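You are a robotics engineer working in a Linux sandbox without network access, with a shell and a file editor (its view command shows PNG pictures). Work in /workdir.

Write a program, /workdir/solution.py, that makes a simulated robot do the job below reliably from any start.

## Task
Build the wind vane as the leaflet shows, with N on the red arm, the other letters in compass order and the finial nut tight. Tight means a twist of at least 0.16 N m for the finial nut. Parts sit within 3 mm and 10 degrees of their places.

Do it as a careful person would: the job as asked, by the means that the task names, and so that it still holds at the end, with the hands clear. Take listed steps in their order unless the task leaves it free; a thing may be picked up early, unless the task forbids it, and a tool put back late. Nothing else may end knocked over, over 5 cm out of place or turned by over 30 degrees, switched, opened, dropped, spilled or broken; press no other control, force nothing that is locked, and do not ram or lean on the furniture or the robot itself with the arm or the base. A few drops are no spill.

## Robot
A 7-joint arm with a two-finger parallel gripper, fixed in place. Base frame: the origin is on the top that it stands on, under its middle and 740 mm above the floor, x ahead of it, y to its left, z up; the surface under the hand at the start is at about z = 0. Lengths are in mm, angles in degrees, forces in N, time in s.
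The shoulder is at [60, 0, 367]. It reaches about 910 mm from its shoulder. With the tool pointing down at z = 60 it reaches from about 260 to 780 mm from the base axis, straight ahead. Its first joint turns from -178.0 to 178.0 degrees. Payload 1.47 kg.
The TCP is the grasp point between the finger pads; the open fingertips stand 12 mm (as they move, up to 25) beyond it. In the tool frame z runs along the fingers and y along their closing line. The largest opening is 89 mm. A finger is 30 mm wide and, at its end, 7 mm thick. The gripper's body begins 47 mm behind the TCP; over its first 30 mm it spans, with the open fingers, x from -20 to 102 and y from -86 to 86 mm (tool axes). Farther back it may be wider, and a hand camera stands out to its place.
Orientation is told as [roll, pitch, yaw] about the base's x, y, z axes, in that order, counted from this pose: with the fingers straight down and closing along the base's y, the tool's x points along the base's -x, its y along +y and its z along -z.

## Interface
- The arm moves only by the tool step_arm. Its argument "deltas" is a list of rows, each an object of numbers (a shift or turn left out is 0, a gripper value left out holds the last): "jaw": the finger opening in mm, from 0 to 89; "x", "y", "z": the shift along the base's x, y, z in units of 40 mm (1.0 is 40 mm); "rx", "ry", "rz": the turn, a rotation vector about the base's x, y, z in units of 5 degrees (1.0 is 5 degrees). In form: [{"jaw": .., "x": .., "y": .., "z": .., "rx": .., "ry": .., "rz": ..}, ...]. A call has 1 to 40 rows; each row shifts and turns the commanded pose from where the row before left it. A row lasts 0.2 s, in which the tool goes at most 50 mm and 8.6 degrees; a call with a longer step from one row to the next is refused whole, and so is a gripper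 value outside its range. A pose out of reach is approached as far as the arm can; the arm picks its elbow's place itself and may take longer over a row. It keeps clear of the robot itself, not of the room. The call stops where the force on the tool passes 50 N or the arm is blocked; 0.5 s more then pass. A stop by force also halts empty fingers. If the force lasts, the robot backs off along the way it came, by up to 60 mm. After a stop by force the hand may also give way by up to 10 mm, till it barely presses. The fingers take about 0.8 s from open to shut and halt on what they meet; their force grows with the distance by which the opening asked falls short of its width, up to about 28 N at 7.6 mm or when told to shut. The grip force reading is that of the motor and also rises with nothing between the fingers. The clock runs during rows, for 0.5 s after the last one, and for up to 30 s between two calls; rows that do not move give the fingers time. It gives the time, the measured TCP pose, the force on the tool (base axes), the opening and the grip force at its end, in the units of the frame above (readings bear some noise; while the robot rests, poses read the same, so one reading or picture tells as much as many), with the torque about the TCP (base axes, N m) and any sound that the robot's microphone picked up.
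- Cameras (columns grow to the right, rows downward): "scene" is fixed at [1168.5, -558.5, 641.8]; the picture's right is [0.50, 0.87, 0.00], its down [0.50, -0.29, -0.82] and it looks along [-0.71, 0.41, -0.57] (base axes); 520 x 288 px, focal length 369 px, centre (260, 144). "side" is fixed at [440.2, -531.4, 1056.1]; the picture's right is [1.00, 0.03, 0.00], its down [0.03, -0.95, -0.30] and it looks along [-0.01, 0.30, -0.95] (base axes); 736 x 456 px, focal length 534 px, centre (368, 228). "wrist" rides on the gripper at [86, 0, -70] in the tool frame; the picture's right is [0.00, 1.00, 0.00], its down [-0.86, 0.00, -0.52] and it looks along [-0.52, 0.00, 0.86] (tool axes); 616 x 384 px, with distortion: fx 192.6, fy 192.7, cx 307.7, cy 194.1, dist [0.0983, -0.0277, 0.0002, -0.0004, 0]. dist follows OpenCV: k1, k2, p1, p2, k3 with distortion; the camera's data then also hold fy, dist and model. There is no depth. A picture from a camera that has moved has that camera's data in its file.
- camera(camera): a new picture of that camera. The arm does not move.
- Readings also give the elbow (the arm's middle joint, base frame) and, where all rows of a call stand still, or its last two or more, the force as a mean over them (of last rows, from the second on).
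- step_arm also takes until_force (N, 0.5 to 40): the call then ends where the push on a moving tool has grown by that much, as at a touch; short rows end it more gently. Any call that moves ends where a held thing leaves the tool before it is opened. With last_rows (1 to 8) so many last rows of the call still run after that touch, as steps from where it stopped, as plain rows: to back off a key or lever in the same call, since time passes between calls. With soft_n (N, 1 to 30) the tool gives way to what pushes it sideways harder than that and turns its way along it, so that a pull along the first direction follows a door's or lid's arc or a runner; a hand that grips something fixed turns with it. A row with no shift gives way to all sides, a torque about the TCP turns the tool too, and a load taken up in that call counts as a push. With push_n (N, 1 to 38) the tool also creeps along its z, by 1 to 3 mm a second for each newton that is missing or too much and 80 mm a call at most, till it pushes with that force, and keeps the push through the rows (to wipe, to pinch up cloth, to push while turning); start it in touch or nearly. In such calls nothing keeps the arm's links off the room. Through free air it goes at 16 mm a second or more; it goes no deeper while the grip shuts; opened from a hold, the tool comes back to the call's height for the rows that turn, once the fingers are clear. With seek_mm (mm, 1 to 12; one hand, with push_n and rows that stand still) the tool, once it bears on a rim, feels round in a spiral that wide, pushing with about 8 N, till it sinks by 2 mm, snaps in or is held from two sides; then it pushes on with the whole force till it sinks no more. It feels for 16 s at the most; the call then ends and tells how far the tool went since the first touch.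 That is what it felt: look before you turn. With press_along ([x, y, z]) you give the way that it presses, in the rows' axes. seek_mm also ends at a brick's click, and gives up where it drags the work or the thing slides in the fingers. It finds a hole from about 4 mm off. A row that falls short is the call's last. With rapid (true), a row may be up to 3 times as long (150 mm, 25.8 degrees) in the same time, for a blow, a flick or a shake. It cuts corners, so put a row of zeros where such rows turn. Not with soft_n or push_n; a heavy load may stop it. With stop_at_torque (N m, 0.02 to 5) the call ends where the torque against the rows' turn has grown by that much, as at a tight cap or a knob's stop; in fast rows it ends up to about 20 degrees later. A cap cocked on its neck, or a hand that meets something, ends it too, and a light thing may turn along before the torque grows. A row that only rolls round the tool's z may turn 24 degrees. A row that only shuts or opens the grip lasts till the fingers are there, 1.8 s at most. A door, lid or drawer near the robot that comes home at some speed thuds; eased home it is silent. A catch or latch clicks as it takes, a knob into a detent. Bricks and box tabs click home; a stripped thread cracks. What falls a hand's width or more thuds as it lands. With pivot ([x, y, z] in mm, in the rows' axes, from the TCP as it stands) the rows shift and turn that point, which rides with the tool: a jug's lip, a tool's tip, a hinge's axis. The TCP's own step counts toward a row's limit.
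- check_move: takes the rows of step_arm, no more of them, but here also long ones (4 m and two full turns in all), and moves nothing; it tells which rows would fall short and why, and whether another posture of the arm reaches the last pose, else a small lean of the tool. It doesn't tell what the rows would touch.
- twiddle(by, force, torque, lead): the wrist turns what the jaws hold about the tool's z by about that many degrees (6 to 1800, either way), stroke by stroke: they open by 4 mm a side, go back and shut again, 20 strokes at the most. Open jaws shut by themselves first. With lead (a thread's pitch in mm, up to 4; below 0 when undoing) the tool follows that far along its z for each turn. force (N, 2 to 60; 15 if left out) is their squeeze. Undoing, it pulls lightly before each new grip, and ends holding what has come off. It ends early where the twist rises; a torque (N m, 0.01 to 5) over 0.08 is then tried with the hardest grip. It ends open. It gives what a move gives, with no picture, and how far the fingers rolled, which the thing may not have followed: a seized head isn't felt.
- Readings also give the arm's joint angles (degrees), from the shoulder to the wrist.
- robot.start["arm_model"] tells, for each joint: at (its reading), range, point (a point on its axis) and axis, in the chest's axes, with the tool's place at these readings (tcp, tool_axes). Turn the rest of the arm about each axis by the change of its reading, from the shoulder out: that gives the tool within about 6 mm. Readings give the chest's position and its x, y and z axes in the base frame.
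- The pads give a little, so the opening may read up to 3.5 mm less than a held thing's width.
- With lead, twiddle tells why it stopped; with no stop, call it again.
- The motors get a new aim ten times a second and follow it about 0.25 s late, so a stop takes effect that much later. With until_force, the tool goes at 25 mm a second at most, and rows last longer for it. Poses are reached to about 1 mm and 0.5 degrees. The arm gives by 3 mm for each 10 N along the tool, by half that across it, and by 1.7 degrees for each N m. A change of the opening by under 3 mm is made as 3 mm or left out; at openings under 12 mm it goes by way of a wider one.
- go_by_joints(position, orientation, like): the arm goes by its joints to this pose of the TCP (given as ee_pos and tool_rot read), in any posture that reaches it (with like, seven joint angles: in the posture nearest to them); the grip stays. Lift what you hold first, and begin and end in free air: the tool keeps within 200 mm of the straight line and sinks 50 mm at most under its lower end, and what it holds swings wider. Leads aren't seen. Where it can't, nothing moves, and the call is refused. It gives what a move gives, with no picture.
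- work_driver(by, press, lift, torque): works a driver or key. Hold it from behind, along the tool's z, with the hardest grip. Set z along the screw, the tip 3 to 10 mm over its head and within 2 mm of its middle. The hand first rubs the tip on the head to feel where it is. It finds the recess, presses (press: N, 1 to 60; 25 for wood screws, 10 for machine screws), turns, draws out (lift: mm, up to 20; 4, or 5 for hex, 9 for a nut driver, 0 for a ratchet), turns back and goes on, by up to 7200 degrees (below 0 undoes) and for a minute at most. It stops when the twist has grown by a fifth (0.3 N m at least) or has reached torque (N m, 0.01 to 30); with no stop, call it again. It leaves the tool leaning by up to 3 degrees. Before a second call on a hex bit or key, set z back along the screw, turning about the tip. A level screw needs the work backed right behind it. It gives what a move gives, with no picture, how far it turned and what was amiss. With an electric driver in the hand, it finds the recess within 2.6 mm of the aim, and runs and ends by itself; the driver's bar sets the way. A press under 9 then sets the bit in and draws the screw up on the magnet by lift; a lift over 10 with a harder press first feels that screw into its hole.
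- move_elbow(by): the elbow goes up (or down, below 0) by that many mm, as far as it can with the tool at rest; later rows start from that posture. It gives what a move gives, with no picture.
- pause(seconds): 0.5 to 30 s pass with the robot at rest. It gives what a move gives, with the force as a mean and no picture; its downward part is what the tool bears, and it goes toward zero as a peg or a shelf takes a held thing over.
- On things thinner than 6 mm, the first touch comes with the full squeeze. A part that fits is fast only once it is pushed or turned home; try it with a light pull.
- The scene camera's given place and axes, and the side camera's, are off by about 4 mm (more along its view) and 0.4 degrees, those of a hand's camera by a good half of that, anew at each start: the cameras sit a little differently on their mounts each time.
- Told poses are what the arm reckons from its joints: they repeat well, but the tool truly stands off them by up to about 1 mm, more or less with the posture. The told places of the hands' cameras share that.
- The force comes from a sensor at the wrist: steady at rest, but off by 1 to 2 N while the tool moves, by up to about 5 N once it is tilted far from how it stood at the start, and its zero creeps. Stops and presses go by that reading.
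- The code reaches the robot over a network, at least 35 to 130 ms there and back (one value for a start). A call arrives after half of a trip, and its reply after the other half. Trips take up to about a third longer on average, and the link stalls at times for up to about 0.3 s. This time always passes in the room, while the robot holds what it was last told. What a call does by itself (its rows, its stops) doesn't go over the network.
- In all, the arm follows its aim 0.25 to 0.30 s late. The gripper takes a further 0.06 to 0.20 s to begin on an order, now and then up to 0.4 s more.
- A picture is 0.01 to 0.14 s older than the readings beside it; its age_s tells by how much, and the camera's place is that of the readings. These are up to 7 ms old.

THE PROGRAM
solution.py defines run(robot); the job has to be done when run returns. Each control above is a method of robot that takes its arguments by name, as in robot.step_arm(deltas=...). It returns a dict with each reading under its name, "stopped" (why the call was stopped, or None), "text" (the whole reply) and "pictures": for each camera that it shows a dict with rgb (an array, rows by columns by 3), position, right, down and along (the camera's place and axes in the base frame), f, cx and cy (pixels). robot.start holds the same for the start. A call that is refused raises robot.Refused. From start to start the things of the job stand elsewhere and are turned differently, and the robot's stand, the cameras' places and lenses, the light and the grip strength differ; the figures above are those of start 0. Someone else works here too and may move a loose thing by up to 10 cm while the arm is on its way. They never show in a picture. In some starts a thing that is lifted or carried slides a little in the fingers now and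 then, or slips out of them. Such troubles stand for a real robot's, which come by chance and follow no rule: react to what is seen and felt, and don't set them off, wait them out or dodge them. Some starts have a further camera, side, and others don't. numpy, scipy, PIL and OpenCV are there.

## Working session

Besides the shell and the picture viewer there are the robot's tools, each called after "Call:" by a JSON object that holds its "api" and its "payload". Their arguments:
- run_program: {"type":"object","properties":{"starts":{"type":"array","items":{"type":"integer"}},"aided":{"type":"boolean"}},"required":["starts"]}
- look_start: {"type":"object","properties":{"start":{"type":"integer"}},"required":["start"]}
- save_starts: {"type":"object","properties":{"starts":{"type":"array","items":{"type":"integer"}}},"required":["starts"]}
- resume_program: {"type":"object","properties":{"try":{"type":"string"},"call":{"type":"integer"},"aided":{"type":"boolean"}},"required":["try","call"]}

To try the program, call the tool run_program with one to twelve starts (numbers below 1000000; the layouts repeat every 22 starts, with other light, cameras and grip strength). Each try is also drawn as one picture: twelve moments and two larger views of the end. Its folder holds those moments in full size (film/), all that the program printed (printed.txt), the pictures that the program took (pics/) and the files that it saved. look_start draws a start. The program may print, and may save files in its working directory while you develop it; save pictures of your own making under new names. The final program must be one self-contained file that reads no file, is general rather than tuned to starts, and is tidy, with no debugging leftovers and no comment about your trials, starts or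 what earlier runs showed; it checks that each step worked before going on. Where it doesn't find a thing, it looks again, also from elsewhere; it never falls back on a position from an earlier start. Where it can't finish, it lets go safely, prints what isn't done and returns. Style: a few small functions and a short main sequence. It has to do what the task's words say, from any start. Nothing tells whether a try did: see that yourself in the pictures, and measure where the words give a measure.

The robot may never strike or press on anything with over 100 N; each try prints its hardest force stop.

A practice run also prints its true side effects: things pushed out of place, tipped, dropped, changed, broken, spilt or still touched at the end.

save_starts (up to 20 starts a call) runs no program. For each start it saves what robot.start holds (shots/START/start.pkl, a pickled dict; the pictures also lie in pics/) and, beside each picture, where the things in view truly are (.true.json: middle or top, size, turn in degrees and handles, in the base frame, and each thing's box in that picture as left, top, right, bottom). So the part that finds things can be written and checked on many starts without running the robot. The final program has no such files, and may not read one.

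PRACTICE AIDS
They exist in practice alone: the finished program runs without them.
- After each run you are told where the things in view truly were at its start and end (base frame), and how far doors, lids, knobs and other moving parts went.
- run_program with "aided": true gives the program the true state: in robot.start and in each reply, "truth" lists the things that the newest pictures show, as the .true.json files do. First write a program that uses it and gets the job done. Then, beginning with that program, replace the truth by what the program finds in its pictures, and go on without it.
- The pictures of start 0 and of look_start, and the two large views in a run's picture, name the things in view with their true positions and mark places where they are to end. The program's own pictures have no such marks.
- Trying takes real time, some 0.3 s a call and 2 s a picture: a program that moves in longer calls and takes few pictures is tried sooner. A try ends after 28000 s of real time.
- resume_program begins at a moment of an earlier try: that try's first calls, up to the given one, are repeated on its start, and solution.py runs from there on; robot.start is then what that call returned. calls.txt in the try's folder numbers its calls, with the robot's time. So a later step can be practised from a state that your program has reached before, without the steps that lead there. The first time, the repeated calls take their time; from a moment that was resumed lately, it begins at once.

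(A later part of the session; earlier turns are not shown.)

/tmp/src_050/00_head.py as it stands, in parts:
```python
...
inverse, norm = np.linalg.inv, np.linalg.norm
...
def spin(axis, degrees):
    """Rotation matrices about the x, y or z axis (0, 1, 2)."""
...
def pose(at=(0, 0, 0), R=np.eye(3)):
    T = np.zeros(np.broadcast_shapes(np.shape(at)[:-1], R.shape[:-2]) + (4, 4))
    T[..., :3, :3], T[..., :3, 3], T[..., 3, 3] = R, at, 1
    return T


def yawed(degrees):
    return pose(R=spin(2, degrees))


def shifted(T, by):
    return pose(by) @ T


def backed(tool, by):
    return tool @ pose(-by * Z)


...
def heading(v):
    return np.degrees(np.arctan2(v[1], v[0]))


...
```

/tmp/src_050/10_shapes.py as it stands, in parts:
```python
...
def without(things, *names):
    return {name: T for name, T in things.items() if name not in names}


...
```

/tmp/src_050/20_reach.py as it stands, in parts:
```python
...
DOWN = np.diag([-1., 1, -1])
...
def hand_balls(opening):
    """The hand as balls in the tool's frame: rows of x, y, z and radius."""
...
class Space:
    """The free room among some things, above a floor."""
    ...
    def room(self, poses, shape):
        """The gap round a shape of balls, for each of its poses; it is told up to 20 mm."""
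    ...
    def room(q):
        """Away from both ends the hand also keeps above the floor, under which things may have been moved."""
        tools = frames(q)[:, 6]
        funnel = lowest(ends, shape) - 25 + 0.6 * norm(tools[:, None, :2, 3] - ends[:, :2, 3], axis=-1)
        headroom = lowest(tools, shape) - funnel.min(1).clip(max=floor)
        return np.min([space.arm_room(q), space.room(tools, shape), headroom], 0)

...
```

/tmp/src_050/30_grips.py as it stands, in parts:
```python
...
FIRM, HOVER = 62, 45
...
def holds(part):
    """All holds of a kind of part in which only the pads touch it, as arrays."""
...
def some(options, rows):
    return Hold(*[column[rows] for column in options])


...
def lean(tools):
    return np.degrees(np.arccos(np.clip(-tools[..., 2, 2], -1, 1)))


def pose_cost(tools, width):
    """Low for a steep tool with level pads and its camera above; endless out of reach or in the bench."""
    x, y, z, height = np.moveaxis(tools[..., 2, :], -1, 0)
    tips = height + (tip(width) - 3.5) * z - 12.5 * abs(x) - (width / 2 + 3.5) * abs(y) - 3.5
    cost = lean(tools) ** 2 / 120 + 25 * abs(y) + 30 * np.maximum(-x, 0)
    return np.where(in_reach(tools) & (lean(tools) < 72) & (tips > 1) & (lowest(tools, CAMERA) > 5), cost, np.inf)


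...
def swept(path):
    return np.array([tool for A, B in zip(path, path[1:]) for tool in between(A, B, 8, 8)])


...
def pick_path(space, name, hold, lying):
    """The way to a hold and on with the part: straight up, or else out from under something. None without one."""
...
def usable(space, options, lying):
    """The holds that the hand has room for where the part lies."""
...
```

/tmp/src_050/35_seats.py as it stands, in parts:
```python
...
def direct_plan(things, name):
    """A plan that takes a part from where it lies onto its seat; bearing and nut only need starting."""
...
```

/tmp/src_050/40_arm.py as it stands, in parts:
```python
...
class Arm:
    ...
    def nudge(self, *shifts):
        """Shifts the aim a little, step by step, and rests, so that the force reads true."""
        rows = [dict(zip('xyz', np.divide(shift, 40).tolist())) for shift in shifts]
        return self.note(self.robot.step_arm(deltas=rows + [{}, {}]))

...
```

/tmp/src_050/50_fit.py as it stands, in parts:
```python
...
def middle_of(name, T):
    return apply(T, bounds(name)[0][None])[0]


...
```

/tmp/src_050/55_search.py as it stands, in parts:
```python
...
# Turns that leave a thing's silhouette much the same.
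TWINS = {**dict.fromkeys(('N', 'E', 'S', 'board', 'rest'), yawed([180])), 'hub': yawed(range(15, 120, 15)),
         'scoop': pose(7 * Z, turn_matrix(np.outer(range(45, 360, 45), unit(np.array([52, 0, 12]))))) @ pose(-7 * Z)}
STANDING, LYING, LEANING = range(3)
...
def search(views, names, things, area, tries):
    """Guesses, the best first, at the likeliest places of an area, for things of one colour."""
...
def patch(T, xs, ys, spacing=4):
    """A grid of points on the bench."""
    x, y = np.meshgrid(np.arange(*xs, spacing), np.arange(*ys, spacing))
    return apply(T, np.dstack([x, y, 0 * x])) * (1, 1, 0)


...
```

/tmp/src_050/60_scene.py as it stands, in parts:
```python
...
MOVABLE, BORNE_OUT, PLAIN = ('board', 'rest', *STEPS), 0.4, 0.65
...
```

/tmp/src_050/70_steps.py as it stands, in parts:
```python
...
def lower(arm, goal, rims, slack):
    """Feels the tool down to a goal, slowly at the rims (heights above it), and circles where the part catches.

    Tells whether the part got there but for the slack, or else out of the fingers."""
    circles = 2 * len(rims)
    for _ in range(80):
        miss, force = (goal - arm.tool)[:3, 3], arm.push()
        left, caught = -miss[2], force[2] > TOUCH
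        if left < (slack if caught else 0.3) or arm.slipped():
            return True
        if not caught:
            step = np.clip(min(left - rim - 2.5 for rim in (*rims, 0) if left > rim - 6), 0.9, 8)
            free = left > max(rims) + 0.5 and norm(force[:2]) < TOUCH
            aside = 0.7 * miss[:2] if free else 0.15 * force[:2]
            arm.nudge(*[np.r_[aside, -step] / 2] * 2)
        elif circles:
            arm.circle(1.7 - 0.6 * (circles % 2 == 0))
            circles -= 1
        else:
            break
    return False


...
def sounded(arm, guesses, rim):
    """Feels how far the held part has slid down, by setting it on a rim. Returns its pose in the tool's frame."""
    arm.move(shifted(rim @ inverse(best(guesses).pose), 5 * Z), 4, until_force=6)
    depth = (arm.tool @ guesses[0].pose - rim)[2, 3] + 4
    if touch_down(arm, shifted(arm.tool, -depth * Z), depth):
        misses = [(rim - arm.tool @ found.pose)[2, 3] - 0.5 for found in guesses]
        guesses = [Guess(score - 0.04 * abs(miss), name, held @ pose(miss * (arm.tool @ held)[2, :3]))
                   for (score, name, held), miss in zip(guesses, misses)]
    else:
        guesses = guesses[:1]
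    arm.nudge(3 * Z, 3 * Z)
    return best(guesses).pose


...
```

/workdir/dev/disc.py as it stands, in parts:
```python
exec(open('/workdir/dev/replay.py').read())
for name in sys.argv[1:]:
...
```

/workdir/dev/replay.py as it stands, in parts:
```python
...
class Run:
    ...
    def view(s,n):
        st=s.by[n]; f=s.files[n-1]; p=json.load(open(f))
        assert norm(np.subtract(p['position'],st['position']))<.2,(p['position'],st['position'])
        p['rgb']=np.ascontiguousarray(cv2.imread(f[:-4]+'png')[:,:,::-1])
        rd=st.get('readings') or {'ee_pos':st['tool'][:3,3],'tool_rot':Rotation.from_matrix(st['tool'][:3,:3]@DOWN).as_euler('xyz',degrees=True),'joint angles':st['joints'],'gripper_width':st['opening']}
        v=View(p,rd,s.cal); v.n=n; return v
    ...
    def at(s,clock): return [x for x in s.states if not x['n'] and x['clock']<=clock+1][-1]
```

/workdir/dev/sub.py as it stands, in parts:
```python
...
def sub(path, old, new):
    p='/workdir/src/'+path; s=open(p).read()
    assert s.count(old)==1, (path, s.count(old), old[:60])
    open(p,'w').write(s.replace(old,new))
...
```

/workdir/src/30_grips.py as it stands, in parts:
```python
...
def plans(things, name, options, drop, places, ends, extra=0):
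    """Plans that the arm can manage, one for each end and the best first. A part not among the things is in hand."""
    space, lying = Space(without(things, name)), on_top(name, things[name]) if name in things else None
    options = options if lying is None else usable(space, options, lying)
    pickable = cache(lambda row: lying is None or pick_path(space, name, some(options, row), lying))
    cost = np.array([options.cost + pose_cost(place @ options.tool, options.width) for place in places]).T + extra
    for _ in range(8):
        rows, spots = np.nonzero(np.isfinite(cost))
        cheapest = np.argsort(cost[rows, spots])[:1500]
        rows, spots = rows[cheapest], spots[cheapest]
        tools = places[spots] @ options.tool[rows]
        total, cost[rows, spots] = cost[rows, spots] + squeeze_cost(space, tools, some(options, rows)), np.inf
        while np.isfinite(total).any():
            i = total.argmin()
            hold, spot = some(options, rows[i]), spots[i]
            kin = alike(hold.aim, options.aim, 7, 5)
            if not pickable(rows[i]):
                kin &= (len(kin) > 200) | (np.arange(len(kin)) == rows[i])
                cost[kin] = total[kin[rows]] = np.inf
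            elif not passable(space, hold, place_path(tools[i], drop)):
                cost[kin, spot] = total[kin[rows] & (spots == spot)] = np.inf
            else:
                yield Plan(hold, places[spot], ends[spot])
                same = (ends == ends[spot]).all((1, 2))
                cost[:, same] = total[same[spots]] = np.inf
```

```bash
cd /workdir; cat > /tmp/e.py <<'E'
exec(open('/workdir/dev/sub.py').read())
sub('70_steps.py','''    """Feels the tool down to a goal, slowly at the rims (heights above it), and circles where the part catches.

    Tells whether the part got there but for the slack, or else out of the fingers."""
    circles = 2 * len(rims)
''','''    """Feels the tool down to a goal, slowly at the rims (heights above it); a caught part gives way or circles.

    Tells whether the part got there but for the slack, or else out of the fingers."""
    circles, sidesteps = 2 * len(rims), 6
''')
sub('70_steps.py','''        elif circles:
''','''        elif sidesteps and norm(force[:2]) > max(0.6 * force[2], 1.3):
            arm.nudge(0.25 * force * (1, 1, 0))
            sidesteps -= 1
        elif circles:
''')
sub('70_steps.py','''        misses = [(rim - arm.tool''','''        guesses[0] = guesses[0]._replace(score=max(guesses[0].score, BORNE_OUT))
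        misses = [(rim - arm.tool''')
sub('55_search.py','''TWINS = {**dict.fromkeys(('N', 'E', 'S', 'board', 'rest'), yawed([180])), 'hub': yawed(range(15, 120, 15)),
''','''TWINS = {**dict.fromkeys(('N', 'E', 'S', 'board', 'rest'), yawed([180])), 'cover': [pose(4.5 * Z, DOWN)],
         'hub': [*yawed(range(15, 120, 15)), *yawed(range(0, 120, 30)) @ pose(8 * Z, DOWN)],
''')
E
python /tmp/e.py; cat > /tmp/v.py <<'E'
exec(open('/workdir/dev/replay.py').read())
R=Run('050_start165')
for ns in ([80,81,82],[83,84,85],[87,88,89]):
    V=[R.view(n) for n in ns]; th=R.by[87]['things']; c=th['hub'][:3,3]; out=[]
    for rep in range(3):
        g=search(V,['hub'],without(th,'hub'),patch(pose(c*(1,1,0)),(-45,45),(-45,45),3),1); out.append('%.2f up %.1f'%(g[0].score,g[0].pose[2,2]))
    print(ns,out)
R=Run('050_start1045'); th=dict(R.at(611)['things']); th['bearing']=R.by[56]['things']['bearing']; B=th['bearing']; print(B[:3,3], {k:middle_of(k,T).round() for k,T in th.items() if norm(T[:2,3]-B[:2,3])<200})
space=Space(without(th,'bearing'))
for yaw in range(0,15,2):
    T=pose(B[:3,3],spin(2,yaw)); o=holds('bearing'); a=np.isfinite(pose_cost(T@o.aim,o.width)).sum(); u=usable(space,o,T)
    ok=[i for i in range(len(u.cost)) if pick_path(space,'bearing',some(u,i),T)]
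    hand=[i for i in range(len(u.cost)) if space.room(swept((backed(T@u.aim[i],HOVER),T@u.aim[i],shifted(T@u.aim[i],14*Z))),hand_balls(38)).min()>1]
    print(yaw,a,'usable',len(u.cost),'hand ok',len(hand),'pickable',len(ok),sorted(set(lean(T@u.aim).round())),[(round(lean(T@u.aim[i])),round(heading((T@u.aim[i])[:3,2]))) for i in ok][:6],bool(direct_plan({**th,'bearing':T},'bearing')))
E
OMP_NUM_THREADS=1 python /tmp/v.py 2>&1 | sed 's/np.float64//g' | cut -c1-250
```

```text
[80, 81, 82] ['0.87 up -1.0', '0.87 up -1.0', '0.86 up -1.0']
[83, 84, 85] ['0.90 up -1.0', '0.90 up -1.0', '0.90 up -1.0']
[87, 88, 89] ['0.88 up -1.0', '0.88 up -1.0', '0.88 up -1.0']
[196.05 127.79   0.12] {'cross': array([364.,  60.,  73.]), 'walls': array([358.,  50., 450.]), 'bearing': array([196., 128.,   5.]), 'N': array([290., 135.,  40.]), 'W': array([290., -14.,  41.])}
0 480 usable 3 hand ok 1 pickable 2 [(40.0), (50.0), (60.0)] [(60, 105), (50, 120)] True
2 480 usable 1 hand ok 0 pickable 0 [(40.0)] [] False
4 480 usable 1 hand ok 0 pickable 0 [(50.0)] [] False
6 480 usable 1 hand ok 1 pickable 1 [(50.0)] [(50, 111)] True
8 480 usable 2 hand ok 1 pickable 1 [(40.0), (50.0)] [(50, 113)] True
10 480 usable 2 hand ok 1 pickable 1 [(40.0), (50.0)] [(50, 115)] True
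12 480 usable 2 hand ok 1 pickable 1 [(40.0), (50.0)] [(50, 117)] True
14 480 usable 3 hand ok 1 pickable 1 [(40.0), (50.0), (60.0)] [(50, 119)] True
```

```bash
cd /workdir && wc -l src/*.py && ls runs | tail -15 && cat dev/build.sh
```

```text
   95 src/00_head.py
  101 src/10_shapes.py
  244 src/20_reach.py
  157 src/30_grips.py
  121 src/35_seats.py
   95 src/40_arm.py
   27 src/45_viewpoints.py
  218 src/50_fit.py
  225 src/55_search.py
  271 src/60_scene.py
  291 src/70_steps.py
   68 src/90_run.py
 1913 total
044_start170
044_start171
044_start172
050_start1038
050_start1041
050_start1042
050_start1045
050_start1054
050_start1065
050_start1074
050_start1090
050_start1095
050_start1096
050_start165
050_start171
#!/bin/bash
# usage: build.sh [extra files appended]
cd /workdir; cat src/*.py "$@" > solution.py; python -m py_compile solution.py; rm -rf __pycache__; wc -l solution.py
```

```bash
cd /workdir && cat src/00_head.py src/10_shapes.py src/20_reach.py
```

```text
"""Builds the wind vane of the leaflet.

Every thing on the bench has a model made of convex pieces, which is fitted to the hand
camera's pictures. Grasps and paths are planned against these models. Each part is looked at,
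picked, looked at in the hand, felt onto its seat and looked at again. Lengths are in mm,
angles in degrees; a pose is a 4 x 4 matrix in the base frame.
"""
from collections import Counter, namedtuple
from contextlib import suppress
from functools import cache, cached_property, partial
from itertools import islice, product

import cv2
import numpy as np
from scipy.sparse.csgraph import dijkstra
from scipy.spatial import ConvexHull, cKDTree
from scipy.spatial.transform import Rotation

X, Y, Z = np.eye(3)
inverse, norm = np.linalg.inv, np.linalg.norm
RANDOM = np.random.default_rng(1)


class Trouble(Exception):
    """A step did not work out."""


# ---------------------------------------------------------------- poses

def unit(v):
    return v / (norm(v, axis=-1, keepdims=True) + 1e-12)


def spin(axis, degrees):
    """Rotation matrices about the x, y or z axis (0, 1, 2)."""
    angle = np.radians(degrees)
    i, j = (axis + 1) % 3, (axis + 2) % 3
    R = np.zeros(np.shape(angle) + (3, 3))
    R[..., axis, axis] = 1
    R[..., i, i] = R[..., j, j] = np.cos(angle)
    R[..., j, i], R[..., i, j] = np.sin(angle), -np.sin(angle)
    return R


def pose(at=(0, 0, 0), R=np.eye(3)):
    T = np.zeros(np.broadcast_shapes(np.shape(at)[:-1], R.shape[:-2]) + (4, 4))
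    T[..., :3, :3], T[..., :3, 3], T[..., 3, 3] = R, at, 1
    return T


def yawed(degrees):
    return pose(R=spin(2, degrees))


def shifted(T, by):
    return pose(by) @ T


def backed(tool, by):
    return tool @ pose(-by * Z)


def apply(T, points):
    return points @ T[..., :3, :3].swapaxes(-1, -2) + T[..., None, :3, 3]


def turn_matrix(vector):
    return Rotation.from_rotvec(vector, degrees=True).as_matrix()


def turn_between(A, B):
    """The rotation vector, in base axes, that turns pose A into pose B."""
    return Rotation.from_matrix(B[..., :3, :3] @ A[..., :3, :3].swapaxes(-1, -2)).as_rotvec(degrees=True)


def gap(A, B):
    """Distance and angle between two poses."""
    return norm(A[..., :3, 3] - B[..., :3, 3], axis=-1), norm(turn_between(A, B), axis=-1)


def alike(A, B, shift, turn):
    apart, angle = gap(A, B)
    return (apart < shift) & (angle < turn)


def heading(v):
    return np.degrees(np.arctan2(v[1], v[0]))


def between(A, B, step, turn):
    """Evenly spaced poses from A (left out) to B."""
    count = int(np.ceil(max(*np.divide(gap(A, B), (step, turn)), 1)))
    shift, vector = B[:3, 3] - A[:3, 3], turn_between(A, B)
    return [pose(A[:3, 3] + t * shift, turn_matrix(t * vector) @ A[:3, :3])
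            for t in np.arange(1, count + 1) / count]


# ---------------------------------------------------------------- models of the things

def box(x, y, z):
    return np.array(list(product(x, y, z)), float)


def lathe(*rings, sides=32):
    """A round solid about z from (radius, height) rings."""
    angles = np.arange(sides) * 2 * np.pi / sides
    return np.array([(r * np.cos(a), r * np.sin(a), z) for r, z in rings for a in angles])


def plate(outline, thickness):
    """A flat piece with its outline in x and z."""
    return np.array([(x, y * thickness / 2, z) for x, z in outline for y in (-1, 1)])


def strokes(*lines):
    """The pen strokes of a letter, with its foot."""
    nib = lathe((3, 0), sides=10)[:, :2]
    return [box((-15, 15), (-9, 9), (0, 16))] + [
        plate(np.vstack([nib + a, nib + b]), 5) for line in lines for a, b in zip(line, line[1:])]


def skin(piece, spacing):
    """Points all over the surface of a convex piece."""
    points = []
    for corners in piece[ConvexHull(piece, qhull_options='QJ').simplices]:
        sides = norm(np.roll(corners, 1, 0) - np.roll(corners, 2, 0), axis=1)
        a, b, c = corners[np.argsort(sides)]
        u, v = np.meshgrid(*[np.linspace(0, 1, int(1.5 * s / spacing) + 2) for s in (sides.max(), sides.min())])
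        points.append(a + u.reshape(-1, 1) * (b - a + v.reshape(-1, 1) * (c - b)))
    return thinned(np.vstack(points), spacing)


def thinned(points, spacing):
    return points[np.unique(np.round(points / spacing) @ [1, 1e3, 1e6], return_index=True)[1]]


PEG_RADIUS, TAB_RADIUS, ARM_TOP, MAST_FOOT, MAST_TOP = 18, 105, 14, 50, 146
PEG_ANGLES = (30, 150, 270)
TABS = {'N': (0, 1), 'E': (1, 0), 'W': (-1, 0), 'S': (0, -1)}
S_LINE = [(9.8 * np.cos(a), 7.8 + 7.9 * np.sin(a)) for a in np.radians(np.linspace(25, 245, 7))]
S_LINE = np.vstack([S_LINE, np.negative(S_LINE)[::-1]]) + (0, 34.5)
PEG = np.vstack([box((-3, 3), (-3, 3), (8, 17.5)), box((-2.1, 2.1), (-2.1, 2.1), [19.5])])
CUP_ARC = [(17.9 * np.cos(a), 17.9 * np.sin(a)) for a in np.radians([0, 15, 30, 45, 60, 75, 88])]
CUP = lathe((17.9, -1.5), *CUP_ARC, sides=24)
CUP_MIDDLE = np.array([51.7, -5.8, 18.9])
SHEET = np.vstack([box((-210, 210), (-97, -96), [1]), box((-210, 210), (54, 55), [265])])
PIECES = {
    'N': strokes([(-11, 18), (-11, 51), (11, 18), (11, 51)]),
    'E': strokes([(10, 51), (-9, 51), (-9, 18), (10, 18)], [(-9, 34.5), (6, 34.5)]),
    'S': strokes(S_LINE),
    'W': strokes([(-15.6, 51), (-8, 18), (0, 44.3), (8, 18), (15.6, 51)]),
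    'bearing': [lathe((12.9, 0.3), (12.9, 9.7)),
                *[lathe((r, -0.3 * i), (r, 10 + 0.3 * i)) for i, r in enumerate((9.8, 6.7, 4.3))]],
    'hub': [lathe((27.1, 0), (27.1, 8)), lathe((7.5, 8), (7.5, 22)), lathe((4.3, -0.3), (4.3, 22.3)),
            *[(PEG + PEG_RADIUS * X) @ spin(2, a).T for a in PEG_ANGLES]],
    'scoop': [box((-7.8, 7.8), (-7.6, 7.6), (0, 14)), box((-3.3, 3.3), (-3.3, 3.3), (-0.3, 14.3)),
              box((7, 38), (-2.7, 1.8), (5.1, 12.7)), CUP @ spin(0, -90).T + CUP_MIDDLE],
    'cover': [lathe((27.2, 0), (27.2, 4.5), (11, 8)), lathe((9.6, 8), (9.6, 30)), lathe((4.5, 29), (4.5, 30.3))],
    'vane': [lathe((9.7, 0), (9.7, 22)), box((-42, 67), (-1.9, 1.9), (9.3, 14.3)),
             lathe((10.2, 67), (0.5, 103), sides=16) @ spin(1, 90).T + 11 * Z,
             plate([(-34, 12.6), (-46, 4.4), (-63, 1.4), (-87, 5.8), (-105, 12.3), (-105, 19.7),
                    (-90.5, 27), (-60.5, 32), (-44.5, 25)], 2.6),
             plate([(-90.5, 27), (-85.3, 36), (-66, 41), (-60.5, 32)], 2.6),
             plate([(-105, 12.3), (-121, 3.8), (-116, 18.5), (-105, 19.7)], 2.6),
             plate([(-105, 12.3), (-116, 18.5), (-121.5, 34), (-105, 19.7)], 2.6)],
    'nut': [lathe((14.1, 4), (14.1, 14)), lathe((8.5, 0), (8.5, 4)), lathe((11.3, 14), (0.5, 28.6))],
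    'cross': [box((-123, 123), (-15.5, 15.5), (0, 13.5)), box((-15.5, 15.5), (-123, 123), (0, 13.5)),
              lathe((43.4, 0), (43.4, 16)), lathe((15.2, 16), (11, MAST_FOOT)),
              lathe((4, MAST_FOOT), (4, MAST_TOP), sides=12),
              *[box((-6.4, 6.4), (-2.4, 2.4), (13, 25.4)) + np.multiply((*way, 0), TAB_RADIUS)
                for way in TABS.values()]],
    'board': [box((-55, 55), (-90, 90), (0, 12)),
              *[piece + y * Y for y in (-60, 0, 60)
                for piece in (box((-38, -32), (-3, 3), (12, 20)), box((-14, -6), (-12, 12), (12, 17)))]],
    'rest': [box((-100, 100), (-20, 20), (0, 12)), lathe((3.5, 12), (3.5, 24), sides=8) + 10 * X],
    'leaflet': [SHEET],
    'easel': [SHEET, box((-210, 210), (-97, 100), (0, 3)),
              np.vstack([box((-170, 170), (-95, 100), [0]), box((-170, 170), (55, 62), [265])])],
    'stand': [box((-148, 143), (-138, 223), (62, 108)), lathe((115, 0), (115, 70)),
              lathe((75, 100), (75, 420)) + (60, 0, 0), lathe((50, 100), (50, 900)) + (-110, 175, 0)],
    'walls': [box((-680, 680), (480, 485), (0, 170)), box((-700, -695), (-500, 500), (0, 900))],
}


def kind(name):
    return name.split()[0]


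def without(things, *names):
    return {name: T for name, T in things.items() if name not in names}


@cache
def surface(name):
    size = np.ptp(np.vstack(PIECES[kind(name)]), axis=0)
    return np.vstack([skin(piece, np.clip(np.median(size) / 45, 2, 12)) for piece in PIECES[kind(name)]])


# ---------------------------------------------------------------- the robot's shape and reach

SHOULDER = np.array([60, 0, 367.])
UPPER, FORE, HAND = np.array([(52.5, 0, 293), (-77.5, 0, 342.5), (-76, 0, 246.8)])
JOINT_MIN = np.array([-168, -100, -168, 36, -168, -75, -168])
JOINT_MAX = np.array([168, 100, 168, 174, 168, 135, 168])
LEAST_WRIST, MOST_SWIVEL, FARTHEST = -5, 60, 1000
DOWN = np.diag([-1., 1, -1])
REFUSED_POSTURES = []


def frames(q):
    """The poses of the seven joints in the postures q; the last is the tool's."""
    R, at, found = np.eye(3), SHOULDER, []
    for i, link in enumerate((0 * Z, 0 * Z, 0 * Z, UPPER, FORE, 0 * Z, HAND)):
        at = at + R @ link
        R = R @ spin(2 - i % 2, q[..., i] + 180 * (i == 6))
        found.append(pose(at, R))
    return np.stack(found, -3)


def warp(q, offsets):
    """What turns a pose that is reckoned from the joint readings q into the true one."""
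    return frames(q + offsets)[6] @ inverse(frames(np.array(q))[6])


def postures(tool):
    """Postures that reach a pose, for many angles of the last joint."""
    q7 = np.arange(JOINT_MIN[6], JOINT_MAX[6], 3.)
    R6 = tool[:3, :3] @ spin(2, 180 - q7)
    span = tool[:3, 3] - R6 @ HAND - SHOULDER
    bend = ((span ** 2).sum(1) - UPPER @ UPPER - FORE @ FORE) / (2 * norm(UPPER) * norm(FORE))
    q4 = np.degrees(np.arccos(np.clip(bend, -1, 1)) + np.arccos(unit(UPPER) @ unit(FORE)))
    sin, _, cos = unit(spin(1, -q4) @ UPPER + FORE).T[..., None]
    u, y6 = unit(span), R6[:, :, 1]
    rise = (u * y6).sum(1, keepdims=True)
    across = unit(y6 - u * rise)
    share = -cos / sin * rise / np.sqrt(np.maximum(1 - rise ** 2, 1e-9))
    found = []
    for side, flip in product((1, -1), (1, -1)):
        aside = side * np.sqrt(np.clip(1 - share ** 2, 0, 1)) * np.cross(u, across)
        z4 = cos * u + sin * (share * across + aside)
        x4 = (u - cos * z4) / sin
        R4 = np.stack([x4, np.cross(z4, x4), z4], -1)
        R3, W = R4 @ spin(1, -q4), R4.swapaxes(1, 2) @ R6
        q1, q3 = np.arctan2(flip * R3[:, 1, 2], flip * R3[:, 0, 2]), np.arctan2(flip * R3[:, 2, 1], -flip * R3[:, 2, 0])
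        q5, q6 = np.arctan2(-W[:, 0, 1], W[:, 1, 1]), np.arctan2(-W[:, 2, 0], W[:, 2, 2])
        q2 = flip * np.arccos(np.clip(R3[:, 2, 2], -1, 1))
        q = np.column_stack([*np.degrees([q1, q2, q3]), q4, *np.degrees([q5, q6]), q7])
        found.append(q[(abs(bend) < 1) & (abs(share[:, 0]) < 1)])
    found = np.vstack(found)
    return found[slack(found) > 0]


def slack(q):
    """How far a posture is within those that the robot takes as asked: elbow up and not folded, wrist not flipped."""
    elbow, wrist = np.moveaxis(frames(q)[..., 3:5, :3, 3] - SHOULDER, -2, 0)
    swivel = np.degrees(np.arccos((unit(np.cross(wrist, elbow)) * unit(np.cross(wrist, Z))).sum(-1)))
    folded = np.interp(abs(q[..., 4] + 40), (65, 90), (166, 159))
    return np.min([play(q), q[..., 5] - LEAST_WRIST, MOST_SWIVEL - swivel, folded - q[..., 3],
                   *[abs(q - refused)[..., 3:6].max(-1) - 8 for refused in REFUSED_POSTURES]], 0)


def play(q):
    """How far the joints are from their limits."""
    return np.minimum(q - JOINT_MIN, JOINT_MAX - q).min(-1)


def in_reach(tools):
    x, y, z = np.einsum('...i,...ij->j...', SHOULDER - tools[..., :3, 3], tools[..., :3, :3])
    return np.hypot(np.hypot(x, y) + HAND[0], z + HAND[2]) < 640


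def track(q, goal):
    """The postures that q turn into when the tool goes to a goal nearby with the least motion."""
    for _ in range(3):
        F = frames(q)
        axes = np.stack([F[:, i, :3, 2 - i % 2] for i in range(7)], 1)
        J = np.dstack([np.cross(axes, F[:, 6:, :3, 3] - F[:, :, :3, 3]), 300 * axes])
        miss = np.hstack([goal[..., :3, 3] - F[:, 6, :3, 3], 300 * np.radians(turn_between(F[:, 6], goal))])
        q = q + np.degrees(J @ np.linalg.solve(J.swapaxes(1, 2) @ J + 25 * np.eye(6), miss[..., None]))[..., 0]
    return q


def tip(opening):
    """How far the fingertips stand beyond the TCP."""
    return np.sqrt(55 ** 2 - (opening / 2 - 9) ** 2) - 29.6


def balls(x, y, z, radius):
    return np.array([(*at, radius) for at in product(x, y, z)], float)


CAMERA = balls([90], [0], [-83], 30)
BODY = np.vstack([
    balls((-16, 16), range(-32, 33, 8), [-49], 6), balls((-4, 4), (-32, -16, 0, 16, 32), [-65], 20),
    balls([0], (-16, 16), (-105, -130, -155, -180), 42),
    balls([-44], [0], (-100, -115), 22), CAMERA, balls([60], [0], [-108], 22)])
LINKS = {2: np.vstack([balls([0], [0], [190], 68), balls([52], (-35, 35), [293], 70)]),
         3: np.vstack([balls([-77], [0], (40, 90, 140), 58), balls([-30], [-65], (0, 40, 80), 58)]),
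         4: np.vstack([balls([0], [0], (-165, -125, -40, 0), 54), balls([0], [-55], (-110, -70, -30, 5), 52)]),
         6: balls([0], [0], (-215, -250, -280), 52)}


@cache
def hand_balls(opening):
    """The hand as balls in the tool's frame: rows of x, y, z and radius."""
    side, end, both = opening / 2, tip(opening), np.array([-1, 1])
    return np.vstack([
        BODY, balls(np.linspace(-12.5, 12.5, 6), both * (side + 3.5), end - 3.5 - 5 * np.arange(8), 3.5),
        balls((-3, 3), both * (side + 6.5), end - 17.5 - 7 * np.arange(5), 6.5),
        balls([0], both * (side + 20), [end - 56], 15), balls([0], both * (0.7 * side + 41), (end - 68, end - 85), 15)])


def load_balls(name, held):
    points = thinned(apply(held, surface(name)), 7)
    return np.column_stack([points, np.full(len(points), 2)])


def lowest(poses, shape):
    return (poses[..., 2, :3] @ shape[:, :3].T - shape[:, 3]).min(-1) + poses[..., 2, 3]


class Space:
    """The free room among some things, above a floor."""

    def __init__(self, things, floor=0):
        self.tree = cKDTree(np.vstack([apply(T, surface(name)) for name, T in things.items()]))
        self.floor = floor

    def room(self, poses, shape):
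        """The gap round a shape of balls, for each of its poses; it is told up to 20 mm."""
        gaps = np.full(poses.shape[:-2], 20.)
        for group in filter(len, (shape[shape[:, 3] < 10], shape[shape[:, 3] >= 10])):
            centres = apply(poses, group[:, :3])
            near = self.tree.query(centres, distance_upper_bound=group[:, 3].max() + 20)[0]
            gaps = np.minimum(gaps, (np.minimum(near, centres[..., 2] - self.floor) - group[:, 3]).min(-1))
        return gaps

    def arm_room(self, q):
        F = frames(q)
        upper_arm = apply(F[..., 2, :, :], LINKS[2][:, :3])[..., None, :]
        body = apply(F[..., 6, :, :], BODY[::3, :3])[..., None, :, :]
        return np.min([norm(upper_arm - body, axis=-1).min((-1, -2)) - 140,
                       *[self.room(F[..., i, :, :], shape) for i, shape in LINKS.items()]], 0)

    def ways(self, *path, clear=12):
        """The postures from which the arm can follow a path, and how awkward each one is."""
        first = q = postures(path[0])
        ease = slack(q)
        for A, B in zip(path, path[1:] + path[-1:]):
            for goal in between(A, B, 30, 10) if len(q) else ():
                q = track(q, goal)
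                ease = np.where(gap(frames(q)[:, 6], goal)[0] < 0.5, np.minimum(ease, play(q)), 0)
            good = (ease > 0) & (self.arm_room(q) > clear)
            first, q, ease = first[good], q[good], ease[good]
        good = self.arm_room(first) > clear
        first, ease = first[good], ease[good]
        return first, 6 * np.maximum(20 - ease, 0) + np.maximum(abs(first[:, 1:3]) - (70, 40), 0) @ (1.5, 2)


def joint_steps(a, b, degrees):
    """Evenly spaced postures from a (left out) to b."""
    count = int((abs(b - a) * (1, 1, 1, 1, 0.7, 0.7, 0.5)).max() / degrees) + 1
    return np.linspace(a, b, count + 1)[1:]


def no_peril(q):
    return np.zeros(len(q))


def peril_of_fall(cross, q):
    """How badly a held part would fare if it fell in the postures q: from high up, far out or near the bench's edge."""
    at = (frames(q)[:, 6] @ pose(20 * Z))[:, :3, 3]
    beyond = np.maximum(norm(at[:, :2], axis=1) - 720, 0) + np.maximum(-100 - apply(inverse(cross), at)[:, 1], 0)
    return np.maximum(at[:, 2] - 120, 0) / 100 + beyond / 50


def effort(a, b):
    return norm((a - b) * (1.2, 1.5, 1, 1, 0.7, 0.7, 0.4), axis=-1)


def waypoints(ends):
    """Postures that a route may lead through, from the first end to any other: above them, behind them, at random."""
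    layers = [ends]
    for _ in range(5):
        layers.append(track(layers[-1], shifted(frames(layers[-1])[:, 6], 45 * Z)))
    mixed = layers[3][0] + RANDOM.random((200, 1)) * (RANDOM.choice(layers[3][1:], 200) - layers[3][0])
    return np.vstack([*layers[1:], track(ends, backed(frames(ends)[:, 6], 45)), RANDOM.normal(mixed, 20),
                      RANDOM.normal(ends[0], 10, (60, 7)), RANDOM.normal(RANDOM.choice(ends[1:], 60), 10)])


def shortest_way(nodes, awkward, free, peril):
    """The best way from the first node to one of the goals that follow it; its moves are checked as they come up."""
    risk, checked = 1 + (peril(nodes)[:, None] + peril(nodes)) / 2, set()
    lengths = risk * (effort(nodes[:, None], nodes) + 20 + 15 * np.maximum(-slack(nodes), 0))
    for _ in range(300):
        far, before = dijkstra(lengths, indices=0, return_predecessors=True)
        path = [1 + np.argmin(far[1:1 + len(awkward)] + awkward)]
        if np.isinf(far[path[0]]):
            break
        while path[0]:
            path.insert(0, before[path[0]])
        moves = set(zip(path, path[1:])) - checked
        if not moves:
            return path
        checked |= moves
        for a, b in moves:
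            steps = joint_steps(nodes[a], nodes[b], 10)
            lengths[a, b] *= (1 + peril(steps).mean()) / risk[a, b] * (1 + max(-slack(steps).min(), 0) / 10)
            if not free(a, b):
                lengths[a, b] = 0
                lengths[a] *= 1.1
                lengths[:, b] *= 1.1


def route(space, shape, start, goals, awkward, floor, peril=no_peril):
    """Postures that lead from start to one of the goals by free, straight moves of the joints."""
    def room(q):
        """Away from both ends the hand also keeps above the floor, under which things may have been moved."""
        tools = frames(q)[:, 6]
        funnel = lowest(ends, shape) - 25 + 0.6 * norm(tools[:, None, :2, 3] - ends[:, :2, 3], axis=-1)
        headroom = lowest(tools, shape) - funnel.min(1).clip(max=floor)
        return np.min([space.arm_room(q), space.room(tools, shape), headroom], 0)

    def free(widening, a, b):
        """A move may begin or end in a narrow place, but has to keep clear in between."""
        steps = joint_steps(nodes[a], nodes[b], 1.2)
        gone = widening * np.arange(len(steps))
        needed = np.minimum(margin[a] + gone, margin[b] + gone[::-1]).clip(max=12)
        return all((room(steps[::stride]) > needed[::stride]).all() for stride in (-6, 1))

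    if not len(goals):
        raise Trouble('out of reach')
    ends, near = frames(np.array([start, goals[0]]))[:, 6], np.argsort(effort(goals, start) + awkward)[:36:3]
    vias = waypoints(np.vstack([start, goals[near]]))
    nodes = np.vstack([start, goals[near], vias[(play(vias) > -3) & (room(vias) > 16)]])
    margin = room(nodes) - 2
    for widening, risk in dict.fromkeys([(0.6, peril), (0.6, no_peril), (0, no_peril)]):
        if path := shortest_way(nodes, awkward[near], partial(free, widening), risk):
            return nodes[path]
    raise Trouble('no free way for the arm')
```

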